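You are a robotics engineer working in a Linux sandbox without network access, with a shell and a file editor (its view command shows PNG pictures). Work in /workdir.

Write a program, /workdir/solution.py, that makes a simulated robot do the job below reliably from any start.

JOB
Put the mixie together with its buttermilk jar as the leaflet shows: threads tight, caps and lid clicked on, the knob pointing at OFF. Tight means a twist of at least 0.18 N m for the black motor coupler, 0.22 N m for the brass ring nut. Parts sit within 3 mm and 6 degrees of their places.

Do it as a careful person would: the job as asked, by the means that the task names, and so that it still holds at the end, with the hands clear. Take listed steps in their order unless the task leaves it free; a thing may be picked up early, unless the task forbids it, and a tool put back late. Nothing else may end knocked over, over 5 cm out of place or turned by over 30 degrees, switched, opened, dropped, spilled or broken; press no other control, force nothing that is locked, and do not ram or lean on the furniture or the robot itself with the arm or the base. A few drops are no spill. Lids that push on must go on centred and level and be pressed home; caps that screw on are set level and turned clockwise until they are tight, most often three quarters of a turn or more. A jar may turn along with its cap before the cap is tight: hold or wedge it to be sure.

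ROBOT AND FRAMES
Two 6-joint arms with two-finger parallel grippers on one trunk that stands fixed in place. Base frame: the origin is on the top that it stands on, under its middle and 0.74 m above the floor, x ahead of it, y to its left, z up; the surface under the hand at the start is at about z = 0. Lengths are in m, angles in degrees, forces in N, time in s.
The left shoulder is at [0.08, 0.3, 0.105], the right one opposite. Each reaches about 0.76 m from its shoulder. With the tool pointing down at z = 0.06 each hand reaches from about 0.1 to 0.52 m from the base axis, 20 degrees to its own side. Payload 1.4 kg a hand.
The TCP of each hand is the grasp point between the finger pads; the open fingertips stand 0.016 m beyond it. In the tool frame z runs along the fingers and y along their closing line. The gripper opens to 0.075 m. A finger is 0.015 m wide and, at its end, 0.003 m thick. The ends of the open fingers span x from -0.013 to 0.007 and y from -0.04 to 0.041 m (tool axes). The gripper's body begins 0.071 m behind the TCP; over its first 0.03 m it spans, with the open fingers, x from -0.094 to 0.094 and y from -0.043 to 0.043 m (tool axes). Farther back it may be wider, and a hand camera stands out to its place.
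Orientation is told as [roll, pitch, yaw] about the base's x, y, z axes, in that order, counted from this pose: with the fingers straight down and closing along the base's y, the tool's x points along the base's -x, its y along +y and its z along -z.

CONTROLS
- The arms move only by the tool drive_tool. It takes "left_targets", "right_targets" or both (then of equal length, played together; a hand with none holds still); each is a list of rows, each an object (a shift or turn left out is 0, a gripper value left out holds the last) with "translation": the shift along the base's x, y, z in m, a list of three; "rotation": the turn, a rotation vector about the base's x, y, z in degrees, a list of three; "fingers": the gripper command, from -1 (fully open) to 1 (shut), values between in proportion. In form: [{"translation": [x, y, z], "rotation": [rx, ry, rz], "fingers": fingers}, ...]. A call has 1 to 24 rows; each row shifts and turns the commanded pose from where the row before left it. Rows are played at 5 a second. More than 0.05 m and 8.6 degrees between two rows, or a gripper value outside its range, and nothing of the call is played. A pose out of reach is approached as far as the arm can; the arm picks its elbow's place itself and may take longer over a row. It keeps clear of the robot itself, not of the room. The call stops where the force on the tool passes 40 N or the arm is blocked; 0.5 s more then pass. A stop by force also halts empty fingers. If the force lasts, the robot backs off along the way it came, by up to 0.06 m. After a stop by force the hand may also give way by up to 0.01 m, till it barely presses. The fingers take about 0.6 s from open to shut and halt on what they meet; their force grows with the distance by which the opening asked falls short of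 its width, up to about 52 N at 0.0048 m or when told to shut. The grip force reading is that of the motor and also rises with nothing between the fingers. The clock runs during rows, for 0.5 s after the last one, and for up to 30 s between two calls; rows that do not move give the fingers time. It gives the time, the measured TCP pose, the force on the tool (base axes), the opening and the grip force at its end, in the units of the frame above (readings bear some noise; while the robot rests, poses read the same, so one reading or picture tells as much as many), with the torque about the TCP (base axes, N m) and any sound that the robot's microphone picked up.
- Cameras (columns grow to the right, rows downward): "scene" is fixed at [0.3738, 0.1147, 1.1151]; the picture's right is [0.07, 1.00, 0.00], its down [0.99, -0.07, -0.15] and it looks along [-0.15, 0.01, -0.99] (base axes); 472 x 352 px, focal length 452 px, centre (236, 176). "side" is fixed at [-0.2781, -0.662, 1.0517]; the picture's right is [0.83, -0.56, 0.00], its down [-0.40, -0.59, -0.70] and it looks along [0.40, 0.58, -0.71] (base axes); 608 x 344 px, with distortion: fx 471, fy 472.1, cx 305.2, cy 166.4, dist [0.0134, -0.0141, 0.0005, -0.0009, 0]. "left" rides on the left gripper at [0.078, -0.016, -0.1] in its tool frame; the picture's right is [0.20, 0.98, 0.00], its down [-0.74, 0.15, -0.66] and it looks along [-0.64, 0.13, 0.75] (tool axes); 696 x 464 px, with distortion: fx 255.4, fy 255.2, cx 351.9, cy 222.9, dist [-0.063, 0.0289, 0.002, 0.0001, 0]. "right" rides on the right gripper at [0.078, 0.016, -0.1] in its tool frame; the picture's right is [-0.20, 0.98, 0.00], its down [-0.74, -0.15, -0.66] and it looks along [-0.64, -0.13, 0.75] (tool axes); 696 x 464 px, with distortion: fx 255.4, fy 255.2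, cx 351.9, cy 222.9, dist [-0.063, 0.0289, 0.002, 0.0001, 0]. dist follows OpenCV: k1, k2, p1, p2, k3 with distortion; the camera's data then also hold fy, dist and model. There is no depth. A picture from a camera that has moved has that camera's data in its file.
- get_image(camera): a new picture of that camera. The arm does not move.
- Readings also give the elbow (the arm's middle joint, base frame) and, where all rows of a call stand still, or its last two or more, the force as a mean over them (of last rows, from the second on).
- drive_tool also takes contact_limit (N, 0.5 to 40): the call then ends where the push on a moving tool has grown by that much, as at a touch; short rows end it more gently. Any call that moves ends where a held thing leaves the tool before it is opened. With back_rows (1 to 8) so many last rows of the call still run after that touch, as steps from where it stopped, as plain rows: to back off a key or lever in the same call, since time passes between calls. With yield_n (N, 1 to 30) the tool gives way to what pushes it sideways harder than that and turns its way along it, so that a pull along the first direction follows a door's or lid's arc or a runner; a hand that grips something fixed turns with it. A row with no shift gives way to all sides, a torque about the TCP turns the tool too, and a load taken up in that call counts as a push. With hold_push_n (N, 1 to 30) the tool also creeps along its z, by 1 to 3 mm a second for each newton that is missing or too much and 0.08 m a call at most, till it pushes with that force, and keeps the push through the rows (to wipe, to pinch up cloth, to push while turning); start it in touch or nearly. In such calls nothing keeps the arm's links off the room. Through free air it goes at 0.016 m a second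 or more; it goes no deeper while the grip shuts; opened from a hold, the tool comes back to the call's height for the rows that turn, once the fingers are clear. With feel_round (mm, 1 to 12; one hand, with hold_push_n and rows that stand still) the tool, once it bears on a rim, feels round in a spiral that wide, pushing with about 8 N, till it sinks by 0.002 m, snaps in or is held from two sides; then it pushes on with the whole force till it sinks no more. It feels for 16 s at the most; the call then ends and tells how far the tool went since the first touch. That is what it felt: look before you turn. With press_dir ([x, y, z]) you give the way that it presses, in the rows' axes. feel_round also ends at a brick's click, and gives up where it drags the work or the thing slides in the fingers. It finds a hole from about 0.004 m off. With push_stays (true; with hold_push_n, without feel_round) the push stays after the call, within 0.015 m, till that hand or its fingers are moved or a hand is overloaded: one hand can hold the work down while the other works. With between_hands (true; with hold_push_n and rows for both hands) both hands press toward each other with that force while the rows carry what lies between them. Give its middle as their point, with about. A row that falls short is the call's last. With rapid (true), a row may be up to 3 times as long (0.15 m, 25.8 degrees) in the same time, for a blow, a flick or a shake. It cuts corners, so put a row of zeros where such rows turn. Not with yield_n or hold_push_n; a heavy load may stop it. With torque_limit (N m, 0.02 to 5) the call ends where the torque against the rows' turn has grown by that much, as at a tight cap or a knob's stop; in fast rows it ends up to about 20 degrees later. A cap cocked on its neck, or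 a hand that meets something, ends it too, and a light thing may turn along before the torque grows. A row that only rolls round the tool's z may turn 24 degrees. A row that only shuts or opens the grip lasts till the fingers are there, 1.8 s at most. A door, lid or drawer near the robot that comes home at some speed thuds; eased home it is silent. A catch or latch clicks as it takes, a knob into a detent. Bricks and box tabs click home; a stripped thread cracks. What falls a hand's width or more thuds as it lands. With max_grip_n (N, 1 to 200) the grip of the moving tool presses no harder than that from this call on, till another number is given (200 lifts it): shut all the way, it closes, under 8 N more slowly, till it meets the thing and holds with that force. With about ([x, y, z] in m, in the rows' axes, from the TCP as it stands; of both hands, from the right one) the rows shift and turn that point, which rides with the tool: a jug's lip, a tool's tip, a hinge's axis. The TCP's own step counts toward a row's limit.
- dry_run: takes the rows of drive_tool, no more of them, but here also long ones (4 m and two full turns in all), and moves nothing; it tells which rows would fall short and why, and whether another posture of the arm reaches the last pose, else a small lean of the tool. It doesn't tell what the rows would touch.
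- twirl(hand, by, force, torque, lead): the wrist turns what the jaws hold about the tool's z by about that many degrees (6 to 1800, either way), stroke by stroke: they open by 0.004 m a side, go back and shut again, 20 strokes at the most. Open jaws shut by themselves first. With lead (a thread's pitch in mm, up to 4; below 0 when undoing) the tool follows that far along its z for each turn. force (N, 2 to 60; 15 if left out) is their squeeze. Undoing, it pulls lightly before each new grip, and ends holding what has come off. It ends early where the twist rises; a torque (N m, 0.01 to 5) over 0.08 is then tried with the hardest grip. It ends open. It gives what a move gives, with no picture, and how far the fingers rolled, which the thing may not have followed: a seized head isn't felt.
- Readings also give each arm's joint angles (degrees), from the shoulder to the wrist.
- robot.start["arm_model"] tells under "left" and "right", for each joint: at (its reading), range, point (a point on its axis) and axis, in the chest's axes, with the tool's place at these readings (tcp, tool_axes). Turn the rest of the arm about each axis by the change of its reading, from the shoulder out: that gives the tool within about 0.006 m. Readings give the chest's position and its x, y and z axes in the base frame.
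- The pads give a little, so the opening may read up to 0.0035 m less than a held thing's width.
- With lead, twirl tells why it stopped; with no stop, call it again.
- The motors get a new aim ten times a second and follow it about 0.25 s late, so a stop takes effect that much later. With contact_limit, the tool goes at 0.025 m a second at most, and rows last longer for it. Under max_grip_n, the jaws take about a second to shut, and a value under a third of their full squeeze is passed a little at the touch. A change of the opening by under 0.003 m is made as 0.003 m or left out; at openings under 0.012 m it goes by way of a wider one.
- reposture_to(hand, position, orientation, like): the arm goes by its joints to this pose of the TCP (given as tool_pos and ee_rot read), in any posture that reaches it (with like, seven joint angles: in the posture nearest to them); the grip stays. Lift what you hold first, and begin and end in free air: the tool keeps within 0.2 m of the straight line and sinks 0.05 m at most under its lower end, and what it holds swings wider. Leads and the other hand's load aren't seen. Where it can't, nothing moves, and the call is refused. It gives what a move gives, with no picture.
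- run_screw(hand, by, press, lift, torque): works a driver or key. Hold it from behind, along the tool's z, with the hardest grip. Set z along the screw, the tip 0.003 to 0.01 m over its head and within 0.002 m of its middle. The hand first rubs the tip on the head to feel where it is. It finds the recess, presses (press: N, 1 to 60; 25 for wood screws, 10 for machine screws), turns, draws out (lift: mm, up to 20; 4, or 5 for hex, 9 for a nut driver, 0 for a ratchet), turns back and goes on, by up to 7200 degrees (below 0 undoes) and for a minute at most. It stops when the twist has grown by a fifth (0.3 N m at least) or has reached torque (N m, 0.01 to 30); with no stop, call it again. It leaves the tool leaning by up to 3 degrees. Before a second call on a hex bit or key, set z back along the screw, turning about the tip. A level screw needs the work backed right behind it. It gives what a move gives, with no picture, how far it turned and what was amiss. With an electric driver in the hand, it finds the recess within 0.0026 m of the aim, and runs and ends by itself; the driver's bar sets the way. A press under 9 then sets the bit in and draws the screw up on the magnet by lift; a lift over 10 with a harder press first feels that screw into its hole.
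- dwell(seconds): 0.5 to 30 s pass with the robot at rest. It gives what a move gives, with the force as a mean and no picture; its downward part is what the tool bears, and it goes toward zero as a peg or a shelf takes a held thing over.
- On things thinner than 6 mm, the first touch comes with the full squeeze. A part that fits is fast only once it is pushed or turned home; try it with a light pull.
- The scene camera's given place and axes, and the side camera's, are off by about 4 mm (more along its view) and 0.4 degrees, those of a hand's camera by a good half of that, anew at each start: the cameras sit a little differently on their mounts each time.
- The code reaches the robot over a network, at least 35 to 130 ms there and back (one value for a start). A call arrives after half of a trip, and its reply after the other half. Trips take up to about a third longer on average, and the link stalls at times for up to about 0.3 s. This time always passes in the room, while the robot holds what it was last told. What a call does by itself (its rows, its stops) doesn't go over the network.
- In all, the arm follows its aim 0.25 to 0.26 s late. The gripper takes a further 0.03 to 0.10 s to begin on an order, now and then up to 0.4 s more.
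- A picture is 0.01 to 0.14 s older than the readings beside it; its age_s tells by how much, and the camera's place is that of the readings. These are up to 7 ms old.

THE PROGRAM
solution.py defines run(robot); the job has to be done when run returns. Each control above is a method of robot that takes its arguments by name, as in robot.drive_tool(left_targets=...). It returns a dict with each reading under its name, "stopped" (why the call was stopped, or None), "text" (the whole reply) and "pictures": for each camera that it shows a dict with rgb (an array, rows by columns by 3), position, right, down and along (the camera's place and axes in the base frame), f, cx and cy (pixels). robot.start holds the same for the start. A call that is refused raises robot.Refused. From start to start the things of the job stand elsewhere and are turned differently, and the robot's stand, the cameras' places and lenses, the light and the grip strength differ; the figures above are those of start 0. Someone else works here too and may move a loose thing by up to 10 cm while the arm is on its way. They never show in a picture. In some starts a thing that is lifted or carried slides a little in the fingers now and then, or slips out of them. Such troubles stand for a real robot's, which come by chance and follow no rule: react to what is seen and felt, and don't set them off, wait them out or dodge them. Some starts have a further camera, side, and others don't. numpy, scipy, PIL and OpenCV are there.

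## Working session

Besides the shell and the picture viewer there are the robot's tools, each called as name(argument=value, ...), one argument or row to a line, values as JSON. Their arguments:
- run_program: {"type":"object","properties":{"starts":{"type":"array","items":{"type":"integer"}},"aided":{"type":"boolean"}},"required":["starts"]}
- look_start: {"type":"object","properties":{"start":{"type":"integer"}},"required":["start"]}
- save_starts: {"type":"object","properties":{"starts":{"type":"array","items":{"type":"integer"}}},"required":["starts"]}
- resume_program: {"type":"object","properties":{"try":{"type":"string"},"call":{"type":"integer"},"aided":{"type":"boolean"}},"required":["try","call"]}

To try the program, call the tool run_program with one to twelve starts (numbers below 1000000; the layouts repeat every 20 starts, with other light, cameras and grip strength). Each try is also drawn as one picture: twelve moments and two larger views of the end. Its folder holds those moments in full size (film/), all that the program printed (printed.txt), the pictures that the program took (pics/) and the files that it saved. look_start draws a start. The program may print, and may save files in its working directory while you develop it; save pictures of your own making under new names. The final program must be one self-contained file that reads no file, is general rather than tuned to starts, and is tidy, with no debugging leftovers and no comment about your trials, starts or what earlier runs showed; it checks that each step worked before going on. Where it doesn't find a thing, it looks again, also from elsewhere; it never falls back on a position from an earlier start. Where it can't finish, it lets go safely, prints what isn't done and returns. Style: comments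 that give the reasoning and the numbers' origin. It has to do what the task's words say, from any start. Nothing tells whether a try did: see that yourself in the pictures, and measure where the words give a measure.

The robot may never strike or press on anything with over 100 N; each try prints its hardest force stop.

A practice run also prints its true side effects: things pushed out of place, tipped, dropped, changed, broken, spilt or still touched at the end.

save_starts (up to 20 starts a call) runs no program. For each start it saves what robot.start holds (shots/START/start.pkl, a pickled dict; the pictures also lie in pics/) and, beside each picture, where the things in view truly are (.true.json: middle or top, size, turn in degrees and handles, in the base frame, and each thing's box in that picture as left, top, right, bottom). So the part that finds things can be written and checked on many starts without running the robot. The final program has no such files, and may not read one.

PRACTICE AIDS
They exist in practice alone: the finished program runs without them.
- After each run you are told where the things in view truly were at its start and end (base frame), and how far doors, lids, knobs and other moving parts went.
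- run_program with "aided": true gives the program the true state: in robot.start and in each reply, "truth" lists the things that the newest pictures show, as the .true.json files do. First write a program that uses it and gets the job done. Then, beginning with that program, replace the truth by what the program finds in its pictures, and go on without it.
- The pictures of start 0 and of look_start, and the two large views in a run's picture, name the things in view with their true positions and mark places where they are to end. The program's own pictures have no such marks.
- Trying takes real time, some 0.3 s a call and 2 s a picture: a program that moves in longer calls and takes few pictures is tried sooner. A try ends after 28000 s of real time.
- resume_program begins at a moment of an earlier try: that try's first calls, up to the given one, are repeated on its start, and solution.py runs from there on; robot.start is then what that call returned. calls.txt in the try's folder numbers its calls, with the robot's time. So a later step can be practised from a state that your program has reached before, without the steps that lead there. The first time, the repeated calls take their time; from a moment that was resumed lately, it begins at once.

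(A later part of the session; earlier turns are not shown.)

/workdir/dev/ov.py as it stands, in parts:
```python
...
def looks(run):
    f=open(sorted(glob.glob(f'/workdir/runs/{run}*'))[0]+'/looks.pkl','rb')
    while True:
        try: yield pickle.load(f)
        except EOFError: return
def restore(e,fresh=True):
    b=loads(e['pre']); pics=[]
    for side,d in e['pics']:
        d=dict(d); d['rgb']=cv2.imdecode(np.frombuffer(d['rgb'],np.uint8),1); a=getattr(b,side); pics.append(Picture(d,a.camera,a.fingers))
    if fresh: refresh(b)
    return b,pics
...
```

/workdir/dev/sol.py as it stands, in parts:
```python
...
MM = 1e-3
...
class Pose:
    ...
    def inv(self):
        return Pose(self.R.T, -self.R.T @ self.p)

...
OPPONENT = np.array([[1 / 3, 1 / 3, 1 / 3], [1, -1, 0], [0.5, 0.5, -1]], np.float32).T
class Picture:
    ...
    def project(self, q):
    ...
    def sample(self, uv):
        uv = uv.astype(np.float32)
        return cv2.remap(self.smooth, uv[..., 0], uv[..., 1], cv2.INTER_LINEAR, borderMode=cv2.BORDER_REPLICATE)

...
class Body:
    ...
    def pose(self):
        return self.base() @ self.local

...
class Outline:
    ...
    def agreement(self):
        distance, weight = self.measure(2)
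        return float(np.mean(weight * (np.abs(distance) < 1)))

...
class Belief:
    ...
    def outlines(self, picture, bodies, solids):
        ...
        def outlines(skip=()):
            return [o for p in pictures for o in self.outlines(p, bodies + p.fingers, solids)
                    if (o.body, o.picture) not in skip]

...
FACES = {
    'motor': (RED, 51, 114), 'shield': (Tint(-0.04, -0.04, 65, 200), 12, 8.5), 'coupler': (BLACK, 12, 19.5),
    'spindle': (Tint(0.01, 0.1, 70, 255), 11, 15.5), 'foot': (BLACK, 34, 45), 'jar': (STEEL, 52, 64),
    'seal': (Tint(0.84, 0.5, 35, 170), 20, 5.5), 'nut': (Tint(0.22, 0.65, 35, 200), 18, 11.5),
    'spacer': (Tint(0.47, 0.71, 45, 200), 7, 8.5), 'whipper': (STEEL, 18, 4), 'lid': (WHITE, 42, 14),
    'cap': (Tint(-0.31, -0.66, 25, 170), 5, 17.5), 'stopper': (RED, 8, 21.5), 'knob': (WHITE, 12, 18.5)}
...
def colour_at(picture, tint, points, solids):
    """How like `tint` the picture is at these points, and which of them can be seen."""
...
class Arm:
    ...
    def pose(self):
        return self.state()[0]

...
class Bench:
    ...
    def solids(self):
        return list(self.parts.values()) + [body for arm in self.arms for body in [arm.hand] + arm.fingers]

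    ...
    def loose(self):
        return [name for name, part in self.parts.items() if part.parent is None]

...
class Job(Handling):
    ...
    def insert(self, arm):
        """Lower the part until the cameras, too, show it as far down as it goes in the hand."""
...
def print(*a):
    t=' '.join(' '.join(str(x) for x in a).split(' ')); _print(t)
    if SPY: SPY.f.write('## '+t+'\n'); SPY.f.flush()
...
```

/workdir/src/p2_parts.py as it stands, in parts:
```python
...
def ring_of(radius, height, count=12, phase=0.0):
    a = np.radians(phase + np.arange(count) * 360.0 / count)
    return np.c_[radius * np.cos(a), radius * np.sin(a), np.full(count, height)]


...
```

```bash
cd /workdir && cat > /tmp/v.py <<'E'
import sys; sys.path.insert(0,'/workdir/dev')
from ov import *
import collections
np.set_printoptions(precision=2)
D=collections.defaultdict(list)
for d in sorted(glob.glob('runs/02[07]_*')):
  for k,e in enumerate(looks(d[5:])):
    if len(e['pics'])>1 or k>10 and k%2: continue
    b,(p,)=restore(e)
    if k<=10 or 1:
      for n in b.loose():
        if n not in e['names']: continue
        tint,r,h=FACES[n]; P=b.parts[n].pose()(ring_of(r,h,24)*MM); like,seen=colour_at(p,tint,P[None],b.solids()); seen=seen[0]
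        if seen.sum()<16: continue
        o=[o for o in b.belief.outlines(p,[b.parts[n]],[b.parts[n]])]
        if not o or o[0].agreement()<.55: continue
        c=np.median(p.sample(p.project(p.camera.pose().inv()(P[seen]))[None])[0]@OPPONENT,0)
        D[n].append([like.sum()/seen.sum(),c[0],*c[1:]/(c[0]+10)])
for n,v in D.items():
    t=FACES[n][0]; print(n,len(v),*np.percentile(v,[3,50,97],axis=0).T,'now',t.ratios,t.darkest,t.brightest)
E
timeout 560 python3 /tmp/v.py
```

```text
knob 191 [0.95 0.99 1.  ] [107.72 164.56 209.35] [-0.05 -0.01  0.03] [0.01 0.06 0.11] now [-0.01  0.05] 85 255
foot 42 [0.89 0.99 1.  ] [22.93 30.58 41.24] [-0.06 -0.01  0.03] [-0.04  0.01  0.06] now [-0.02 -0.02] 0 55
seal 95 [0.97 1.   1.  ] [54.35 75.64 97.68] [0.82 0.89 0.95] [0.5  0.55 0.6 ] now [0.84 0.5 ] 35 170
spacer 155 [0.75 0.99 1.  ] [ 62.52 102.09 125.87] [0.37 0.46 0.54] [0.56 0.73 0.79] now [0.47 0.71] 45 200
nut 152 [0.97 1.   1.  ] [ 60.28  74.72 103.91] [0.18 0.24 0.31] [0.63 0.69 0.75] now [0.22 0.65] 35 200
shield 96 [0.61 0.99 1.  ] [ 53.17 118.72 149.09] [-0.08 -0.04  0.02] [-0.08 -0.    0.05] now [-0.04 -0.04] 65 200
coupler 92 [0.78 0.98 1.  ] [15.39 34.34 46.19] [-0.07 -0.01  0.06] [-0.07  0.01  0.08] now [-0.02 -0.02] 0 55
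stopper 227 [0.22 0.9  1.  ] [37.36 67.32 94.26] [0.25 0.58 0.9 ] [0.15 0.28 0.4 ] now [0.72 0.3 ] 25 120
cap 200 [0.42 0.96 1.  ] [ 47.85  67.71 104.38] [-0.37 -0.3  -0.21] [-0.77 -0.58 -0.23] now [-0.31 -0.66] 25 170
whipper 157 [0.88 0.99 1.  ] [ 78.91  99.16 126.92] [-0.05  0.01  0.07] [-0.01  0.07  0.12] now [0.   0.03] 30 255
spindle 98 [0.95 0.99 1.  ] [ 98.33 132.71 208.38] [-0.03  0.02  0.06] [0.02 0.11 0.18] now [0.01 0.1 ] 70 255
lid 109 [0.86 0.99 1.  ] [105.56 133.85 174.55] [-0.04  0.01  0.07] [0.   0.08 0.14] now [-0.01  0.05] 85 255
motor 49 [0.72 0.83 0.92] [45.72 52.44 62.7 ] [0.62 0.8  0.92] [0.25 0.34 0.41] now [0.72 0.3 ] 25 120
jar 39 [0.85 0.96 1.  ] [49.76 70.08 90.2 ] [-0.06 -0.    0.04] [0.   0.07 0.12] now [0.   0.03] 30 255
```

```bash
cd /workdir; ls; ls src dev; wc -l src/*.py; cat dev/build.sh; cat dev/e7.py
```

```text
dev
old
pics
runs
shots
solution.py
src
start0
dev:
at
ba.py
build.sh
c0.pkl
c1.py
c11.pkl
c2.py
c9.pkl
cam.py
col.pkl
e1.py
e10.py
e11.py
e2.py
e3.py
e4.py
e5.py
e6.py
e7.py
e8.py
e9.py
ed.py
fy.py
gen1.py
harness.py
hd.py
hf.py
hm.py
k1.py
k2.py
k3.py
k4.py
kin.py
lg
lgs
lib0.py
mf.py
mk.py
mv.py
o0
o11
ov.py
plan.py
plot.py
rg.py
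rg2.py
sf.py
shapes0.py
sk.py
sk2.py
sk3.py
sol.py
sq.py
t1.py
t2.py
t3.py
t4.py
t5.py
t6.py
t7.py
t8.py
tr.py
tz.py
v1.pkl
v2.pkl
x.pkl

src:
p1_geom.py
p2_parts.py
p3_belief.py
p3b_find.py
p4_arm.py
p5_bench.py
p6_handling.py
p7_job.py
  240 src/p1_geom.py
  104 src/p2_parts.py
  242 src/p3_belief.py
  122 src/p3b_find.py
  216 src/p4_arm.py
  354 src/p5_bench.py
  240 src/p6_handling.py
  416 src/p7_job.py
 1934 total
#!/bin/bash
# usage: build.sh exp.py [state.bin]
cd /workdir; LC_ALL=C; cat src/p*.py dev/harness.py > dev/sol.py
(cat dev/sol.py $1; if [ -n "$2" ]; then echo "STATE='$(base64 -w0 $2)'"; else echo "STATE=None"; fi) > solution.py
python3 -c "import solution"
def main(robot):
    b=begin(robot,Job)
    try:
        if not STATE:
            b.survey()
            for n in b.parts: dbg('SURVEY',show(b,n))
        for n in list(STEPS)[list(STEPS).index(getattr(b,'now','shield')):]:
            b.now=n; b.complete(n)
        print('DONE'); checkpoint(b,'end')
    except Failed as e: print('GAVE UP',e)
    b.retire()
```

```bash
cd /workdir; cat src/p1_geom.py src/p2_parts.py
```

```text
import copy
import itertools

import cv2
import numpy as np
from scipy.linalg import block_diag
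from scipy.spatial import ConvexHull
from scipy.spatial.transform import Rotation

MM = 1e-3
X, Y, Z = np.eye(3)


# ---------------------------------------------------------------- geometry

def unit(v):
    return v / np.maximum(np.linalg.norm(v, axis=-1, keepdims=True), 1e-12)


def rot(vec):
    """Matrix of a rotation vector in radians."""
    return Rotation.from_rotvec(vec).as_matrix()


def rotvec(R):
    return Rotation.from_matrix(R).as_rotvec()


def turn(axis, degrees):
    return rot(np.asarray(axis, float) * np.radians(degrees))


def wrap(degrees):
    return (degrees + 180.0) % 360.0 - 180.0


def heading(v):
    return float(np.degrees(np.arctan2(v[1], v[0])))


def apart(a, b):
    """Level distance."""
    return float(np.hypot(*(a - b)[:2]))


def ladder(start, end, step=8 * MM):
    """Even steps from `start`, which is left out, to `end`."""
    return np.linspace(start, end, int(abs(end - start) / step) + 2)[1:]


def angle_between(a, b):
    return float(np.degrees(np.arccos(np.clip(unit(a) @ unit(b), -1, 1))))


def swing(a, b):
    """The smallest rotation that takes direction a to direction b."""
    return rot(unit(np.cross(a, b)) * np.radians(angle_between(a, b)))


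def skew(v):
    return np.array([[0, -v[2], v[1]], [v[2], 0, -v[0]], [-v[1], v[0], 0]])


class Pose:
    def __init__(self, R=None, p=None):
        self.R = np.eye(3) if R is None else np.array(R, float)
        self.p = np.zeros(3) if p is None else np.array(p, float)

    def __matmul__(self, other):
        return Pose(self.R @ other.R, self.R @ other.p + self.p)

    def __call__(self, points):
        return np.asarray(points) @ self.R.T + self.p

    def inv(self):
        return Pose(self.R.T, -self.R.T @ self.p)

    def nudged(self, d):
        """Shifted by d[:3] and turned about its own origin by d[3:], both in the parent's axes."""
        return Pose(rot(d[3:]) @ self.R, self.p + d[:3])

    def shifted(self, d):
        return Pose(self.R, self.p + d)

    def turned(self, R, about):
        return Pose(R @ self.R, about + R @ (self.p - about))

    def minus(self, other):
        return np.r_[self.p - other.p, rotvec(self.R @ other.R.T)]


class Convex:
    """A convex solid; it only serves to tell what it hides."""

    def __init__(self, corners):
        self.corners = np.array(corners, float)
        self.planes = np.unique(ConvexHull(self.corners).equations.round(7), axis=0)

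    def hides(self, eye, points, grow=0.0):
        a = self.planes[:, :3] @ eye + self.planes[:, 3] - grow
        b = (points - eye) @ self.planes[:, :3].T
        t = -a / np.where(np.abs(b) < 1e-12, 1e-12, b)
        enter = np.where(b < 0, t, 0).max(1)
        leave = np.where(b >= 0, t, 1).min(1)
        return np.maximum(enter, 0) < np.minimum(leave, 0.995)


class Lathe:
    """A solid of revolution.

    The profile lists (radius, height, look) in mm, counter-clockwise round the material. `look`
    says how the circle at that corner shows in a picture: '-' not usable, 'o' only where it is an
    outline, 'f' only where it is one on the far side, 'c' also as a crease or colour border. An added
    's' makes the outline of the face that follows usable too.
    """

    def __init__(self, profile):
        self.rz = np.array([c[:2] for c in profile], float) * MM
        self.look = [c[2] for c in profile]

    def edges(self, eye, spacing):
        """Points and tangents of the edges that face the eye, and the profile corner of each."""
        rz = self.rz
        step = np.roll(rz, -1, 0) - rz
        normal = unit(np.c_[step[:, 1], -step[:, 0]])
        rho, az = np.hypot(eye[0], eye[1]), np.arctan2(eye[1], eye[0])
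        out = []
        for i, ((r, z), look) in enumerate(zip(rz, self.look)):
            if look[0] != '-':
                n = int(np.clip(2 * np.pi * r / spacing, 10, 110))
                a = az + (np.arange(n) + 0.5) * 2 * np.pi / n
                before, after = (normal[k, 0] * (rho * np.cos(a - az) - r) + normal[k, 1] * (eye[2] - z) > 0
                                 for k in (i - 1, i))
                far = np.cos(a - az) < r / rho + 0.3
                a = a[{'c': before | after, 'o': before ^ after, 'f': (before ^ after) & far}[look[0]]]
                c, s = np.cos(a), np.sin(a)
                out.append(np.c_[r * c, r * s, z + 0 * c, -s, c, 0 * c, i + 0 * c])
            if 's' in look and abs(normal[i, 0]) * rho > 1e-6:
                cos = (r - normal[i, 1] / normal[i, 0] * (eye[2] - z)) / rho
                n = int(np.clip(np.linalg.norm(step[i]) / spacing, 1, 25))
                f = (np.arange(n) + 0.5) / n
                q = rz[i] + f[:, None] * step[i]
                for a in (az + np.arccos(cos), az - np.arccos(cos)) if abs(cos) < 1 else ():
                    c, s = np.cos(a), np.sin(a)
                    along = unit(np.array([step[i, 0] * c, step[i, 0] * s, step[i, 1]]))
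                    out.append(np.c_[q[:, 0] * c, q[:, 0] * s, q[:, 1], np.tile(along, (n, 1)), i + f])
        out = np.vstack(out) if out else np.zeros((0, 7))
        return out[:, :3], out[:, 3:6], out[:, 6]

    def hides(self, eye, points, grow=0.0):
        """Whether the sight line to each point crosses one of the cone faces."""
        hidden = np.zeros(len(points), bool)
        middle = Z * (self.rz[:, 1].min() + self.rz[:, 1].max()) / 2
        d = unit(eye - points)
        near = np.linalg.norm(np.cross(d, eye - middle), axis=1) < np.hypot(*(self.rz - [0, middle[2]]).T).max()
        points, d = points[near], d[near]
        length = np.linalg.norm(eye - points, axis=1, keepdims=True)
        r0, z0 = self.rz.T
        dr, dz = (np.roll(self.rz, -1, 0) - self.rz).T
        dz = np.where(np.abs(dz) < 2e-5, 2e-5, dz)
        # Along the line the face's radius is u + v t; it is met where that equals the line's radius.
        u = r0 + dr / dz * (points[:, 2:] - z0)
        v = dr / dz * d[:, 2:]
        a = (d[:, :2] ** 2).sum(1, keepdims=True) - v * v
        b = (d[:, :2] * points[:, :2]).sum(1, keepdims=True) - u * v
        c = (points[:, :2] ** 2).sum(1, keepdims=True) - u * u
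        a = np.where(np.abs(a) < 1e-12, 1e-12, a)
        disc = b * b - a * c
        root = np.sqrt(np.maximum(disc, 0))
        for t in ((-b + root) / a, (-b - root) / a):
            f = (points[:, 2:] + t * d[:, 2:] - z0) / dz
            hidden[near] |= ((disc > 0) & (t > 0.7 * MM) & (t < length) & (f >= 0) & (f <= 1)).any(1)
        return hidden


class Lines:
    """Straight edges, as pairs of end points in mm."""

    def __init__(self, pairs):
        self.pairs = np.array(pairs, float) * MM

    def edges(self, eye, spacing):
        out = []
        for i, (a, b) in enumerate(self.pairs):
            n = int(np.clip(np.linalg.norm(b - a) / spacing, 2, 40))
            f = (np.arange(n) + 0.5) / n
            out.append(np.c_[a + f[:, None] * (b - a), np.tile(unit(b - a), (n, 1)), i + f])
        out = np.vstack(out)
        return out[:, :3], out[:, 3:6], out[:, 6]


# Brightness and two colour differences: in these a change of colour counts for more than a shadow.
OPPONENT = np.array([[1 / 3, 1 / 3, 1 / 3], [1, -1, 0], [0.5, 0.5, -1]], np.float32).T


class Picture:
    """One camera picture with its lens model; points are given in the camera's frame."""

    def __init__(self, data, camera=None, fingers=()):
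        self.camera, self.fingers, self.maps = camera, list(fingers), None
        self.rgb = np.asarray(data['rgb'])
        self.focal = np.array([data['f'], data.get('fy', data['f'])], float)
        self.centre = np.array([data['cx'], data['cy']], float) - 0.5
        self.dist = np.array(data.get('dist', np.zeros(5)), float)
        u, _, vt = np.linalg.svd(np.array([data['right'], data['down'], data['along']], float).T)
        self.given = Pose(u @ vt, data['position'])
        self.size = np.array(self.rgb.shape[1::-1])
        self.smooth = cv2.GaussianBlur(self.rgb.astype(np.float32), (0, 0), 0.6)

    def project(self, q):
        depth = np.maximum(q[..., 2], 1e-3)
        x, y = np.clip(q[..., 0] / depth, -3, 3), np.clip(q[..., 1] / depth, -3, 3)
        k1, k2, p1, p2, k3 = self.dist
        r2 = x * x + y * y
        g = 1 + np.minimum(r2, 3) * (k1 + np.minimum(r2, 3) * (k2 + np.minimum(r2, 3) * k3))
        return np.stack([x * g + 2 * p1 * x * y + p2 * (r2 + 2 * x * x),
                         y * g + p1 * (r2 + 2 * y * y) + 2 * p2 * x * y], -1) * self.focal + self.centre

    def inside(self, q, margin):
        uv = self.project(q)
        return (q[..., 2] > 0.02) & ((uv > margin) & (uv < self.size - 1 - margin)).all(-1)

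    def sample(self, uv):
        uv = uv.astype(np.float32)
        return cv2.remap(self.smooth, uv[..., 0], uv[..., 1], cv2.INTER_LINEAR, borderMode=cv2.BORDER_REPLICATE)

    def edge_strength(self, uv, normal):
        """How clearly (0 to 1) an edge with this normal lies at these pixels, blurred to widen the catch."""
        if self.maps is None:
            colour = self.smooth @ OPPONENT
            gx, gy = (cv2.Sobel(colour, -1, *d, scale=1 / 8) / (colour[..., :1] + 20) for d in ((1, 0), (0, 1)))
            xx, xy, yy = (np.einsum('ijk,ijk->ij', a, b) for a, b in ((gx, gx), (gx, gy), (gy, gy)))
            maps = []
            for a in np.arange(8, dtype=np.float32) * np.float32(np.pi / 4):
                g = np.maximum(0.25 * (xx + yy) + 0.75 * ((xx - yy) * np.cos(a) + 2 * xy * np.sin(a)), 0)
                maps.append(cv2.GaussianBlur(g / (g + 0.08 ** 2), (0, 0), 1.0))
            self.maps = np.array(maps)
        pixel = np.clip(np.rint(uv).astype(int), 0, self.size - 1)
        way = np.rint(np.arctan2(normal[..., 1], normal[..., 0]) / np.pi * 8).astype(int) % 8
        return self.maps[way, pixel[..., 1], pixel[..., 0]]


# ---------------------------------------------------------------- the parts
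# All sizes are in mm, measured from hand-camera pictures. A part's frame lies on its axis, at its
# lowest point; with all frames turned alike the mixie looks as in the leaflet.

def ring_of(radius, height, count=12, phase=0.0):
    a = np.radians(phase + np.arange(count) * 360.0 / count)
    return np.c_[radius * np.cos(a), radius * np.sin(a), np.full(count, height)]


def box(x, y, z):
    return Convex(np.array([[a, b, c] for a in x for b in y for c in z]) * MM)


def thrice(pairs):
    return np.vstack([np.array(pairs, float) @ turn(Z, a).T for a in (0, 120, 240)])


def rod(radius, a, b):
    a, b = np.array(a, float), np.array(b, float)
    length = np.linalg.norm(b - a)
    shape = Lathe([(0, 0, '-'), (radius, 0, '-s'), (radius, length, '-'), (0, length, '-')])
    return shape, Pose(swing(Z, b - a), a * MM)


def rounded_square(half, corner, height):
    return np.vstack([ring_of(corner, height, 16) + [x, y, 0]
                      for x in (half - corner, corner - half) for y in (half - corner, corner - half)])


KNOB_X = -113.0
PANEL_Z = 42.0
SHAPES = {
    'motor': [
        Lathe([(0, 90, '-'), (55.8, 90, '-'), (55.8, 100, 'cs'), (55.8, 112, 'o'), (54, 113.9, 'o'),
               (47.9, 113.9, 'o'), (46.8, 112, 'o'), (46.8, 100, 'c'), (4, 100, '-'), (4, 108, '-'),
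               (3, 108, '-'), (3, 117, '-'), (0, 117, '-')]),
        Lines(thrice([[(48, s * 6.5, 113.9), (53.5, s * 7.4, 113.9)] for s in (1, -1)])),
        Lines([[(-138, s * 41.5, 40.5), (-84, s * 41.5, 40.5)] for s in (1, -1)]),
        box((-141.5, -79), (-39.5, 39.5), (8, 40.5)),
        Convex(np.vstack([rounded_square(82, 50, 6), rounded_square(82, 50, 26),
                          rounded_square(71, 46, 88), rounded_square(63, 42, 99.3)]) * MM),
        (Lathe([(0, 0, '-'), (2.8, 0, '-s'), (2.8, 9, 'o'), (1.8, 10, 'o'), (0, 10, '-')]),
         Pose(None, np.array([KNOB_X, 0, PANEL_Z]) * MM))],
    'shield': [Lathe([(4, 0, '-'), (18.8, 0.3, 'os'), (18.8, 7.3, 'o'), (18, 8, 'o'), (4, 8, 'c')])],
    'coupler': [Lathe([(3.1, 0, '-'), (15.8, 0, 'os'), (15.9, 19, 'c'), (11.3, 19, '-'), (10.3, 17.9, 'c'),
                       (10.3, 10.5, '-'), (3.1, 10.5, '-')])],
    'spindle': [Lathe([(0, 0, '-'), (9.7, 0.4, 'os'), (9.7, 9.3, '-'), (16.1, 9.3, 'os'), (16.1, 15, 'o'),
                       (4, 15, '-s'), (4, 68, '-'), (3, 68, '-s'), (3, 75, 'o'), (2, 76, 'o'), (0, 76, '-')])],
    'foot': [
        Lathe([(42, 0, '-'), (45.5, 0, 'os'), (45.5, 38, '-'), (49.9, 38, 'os'), (49.9, 47, 'c'),
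               (45.9, 47, 'c'), (45.9, 43, '-'), (13, 43, '-'), (14.2, 54, '-s'), (14.2, 63.7, 'o'),
               (12, 65, '-'), (9.1, 65, 'c'), (4.2, 65, 'c'), (4.2, 40, '-'), (42, 40, '-')]),
        Lines(thrice([[(54.8, s * 5, 11), end] for s in (1, -1)
                      for end in ((46.5, s * 5, 11), (54.8, s * 5, 1.5), (54.8, 0, 11))]))],
    'seal': [Lathe([(14.4, 0, '-'), (25.8, 0, 'os'), (26.1, 4.3, 'o'), (25.4, 5, 'o'), (14.4, 5, 'c')])],
    'jar': [
        Lathe([(14.8, 2.5, 'o'), (46, 0, '-'), (50.1, 2, 'os'), (58, 64.5, '-'), (60, 66, 'f'), (59, 67.7, 'f'),
               (56.5, 67.6, 'c'), (45, 4.3, '-'), (15.2, 4.3, 'o')]),
        rod(6.6, (0, -59, 48.7), (0, -78, 48.7)), rod(6.6, (0, -93.3, 12), (0, -93.3, 36))],
    'nut': [Lathe([(14.3, 0.5, 'o'), (21.9, 0.4, 'os'), (22, 10, 'o'), (21.3, 11, 'o'), (14.3, 11, 'c')])],
    'spacer': [Lathe([(4.3, 0, '-'), (9.9, 0.2, 'os'), (10, 7, 'c'), (9, 8, 'o'), (4.3, 8, 'o')])],
    'whipper': [Lathe([(4.1, 0, '-'), (27, 2.2, 'o'), (27.1, 2.7, 'o'), (8.8, 3.1, '-s'), (8.8, 11.2, 'o'),
                       (8.3, 12, 'o'), (4.1, 12, 'c')])],
    'cap': [Lathe([(0, 0, '-'), (10.9, 1, 'os'), (11.2, 9.5, 'os'), (9.4, 15.2, 'c'), (0, 17, '-')])],
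    'lid': [Lathe([(50, 0, '-'), (55, 0, '-'), (55, 6.2, '-'), (62, 6.2, 'os'), (62.1, 10.1, 'o'),
                   (18, 15, '-s'), (18, 25, 'o'), (16.3, 27, 'o'), (11.2, 27, 'c'), (10, 12, '-')])],
    'stopper': [Lathe([(0, 0, '-'), (9.5, 0.5, 'os'), (9.5, 7.5, '-'), (15.7, 7.5, 'os'), (15.8, 17.8, 'os'),
                       (13, 21, 'c'), (0, 21, '-')])],
    'knob': [Lathe([(0, 0, '-'), (18.2, 0.3, 'os'), (18.1, 15.3, 'os'), (15.9, 17.9, 'o'), (0, 18, '-')]),
             Lines([[(1.5, s * 3.5, 18.1), (12, s * 0.8, 18.1)] for s in (1, -1)])],
}


def size_of(name):
    """Radius and height in m."""
    return SHAPES[name][0].rz.max(0)


# Upright cylinders (x, y, top, radius) that cover each part.
POSTS = {name: [(0, 0, *size_of(name)[::-1] / MM)] for name in SHAPES}
POSTS.update(
    motor=[(0, 0, 40, 82), (0, 0, 65, 78), (0, 0, 100, 74), (0, 0, 117, 56), (KNOB_X, 0, 35, 48)]
    + [(x, y, 100, 49) for x in (-28, 28) for y in (-28, 28)],
    jar=[(0, 0, 68, 60), (0, -72, 56, 12), (0, -92, 56, 12)], foot=[(0, 0, 47, 52), (0, 0, 65, 15)],
    spindle=[(0, 0, 15, 16), (0, 0, 76, 5)], lid=[(0, 0, 13, 62), (0, 0, 27, 17)])

# A finger in its own frame: tool axes, with the pad at y = 0 and the back toward +y. It is a beak:
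# nearly straight on the camera's side, with a wing that sweeps out toward -x.
FINGER_EDGES = np.array([[(-7.5, -0.4, 11.4), (-42.1, 1.7, -26.1)], [(-3, 0, 15), (5, 0, 14.9)],
                         [(6.5, 3.8, 9.1), (6.5, 7.5, -11.9)], [(6.7, 10.1, -18.5), (6.6, 22.9, -48.7)]])
FINGER_SECTIONS = [(15, -4.5, 6, 2.7), (-15, -32, 7, 8.2), (-48, -65, 8, 22.6), (-72, -94, 8, 23)]  # z, x, x, y
TIP = np.array([0.7, 0, 15.0]) * MM  # the middle between the fingertips, in the tool frame
HEEL = np.array([4.0, 0, 15.8]) * MM  # their corner that touches first when the tool leans outward


def finger_shapes(side):
    slices = [np.array([(x, side * y, z) for x in (back, front) for y in (0, thick)]) * MM
              for z, back, front, thick in FINGER_SECTIONS]
    return [Lines(FINGER_EDGES * [1, side, 1])] + [Convex(np.vstack(s)) for s in zip(slices, slices[1:])]


HAND = [box((-94, 6), (-44, 44), (-92, -62)), box((-76, -12), (-32, 32), (-200, -90))]
```

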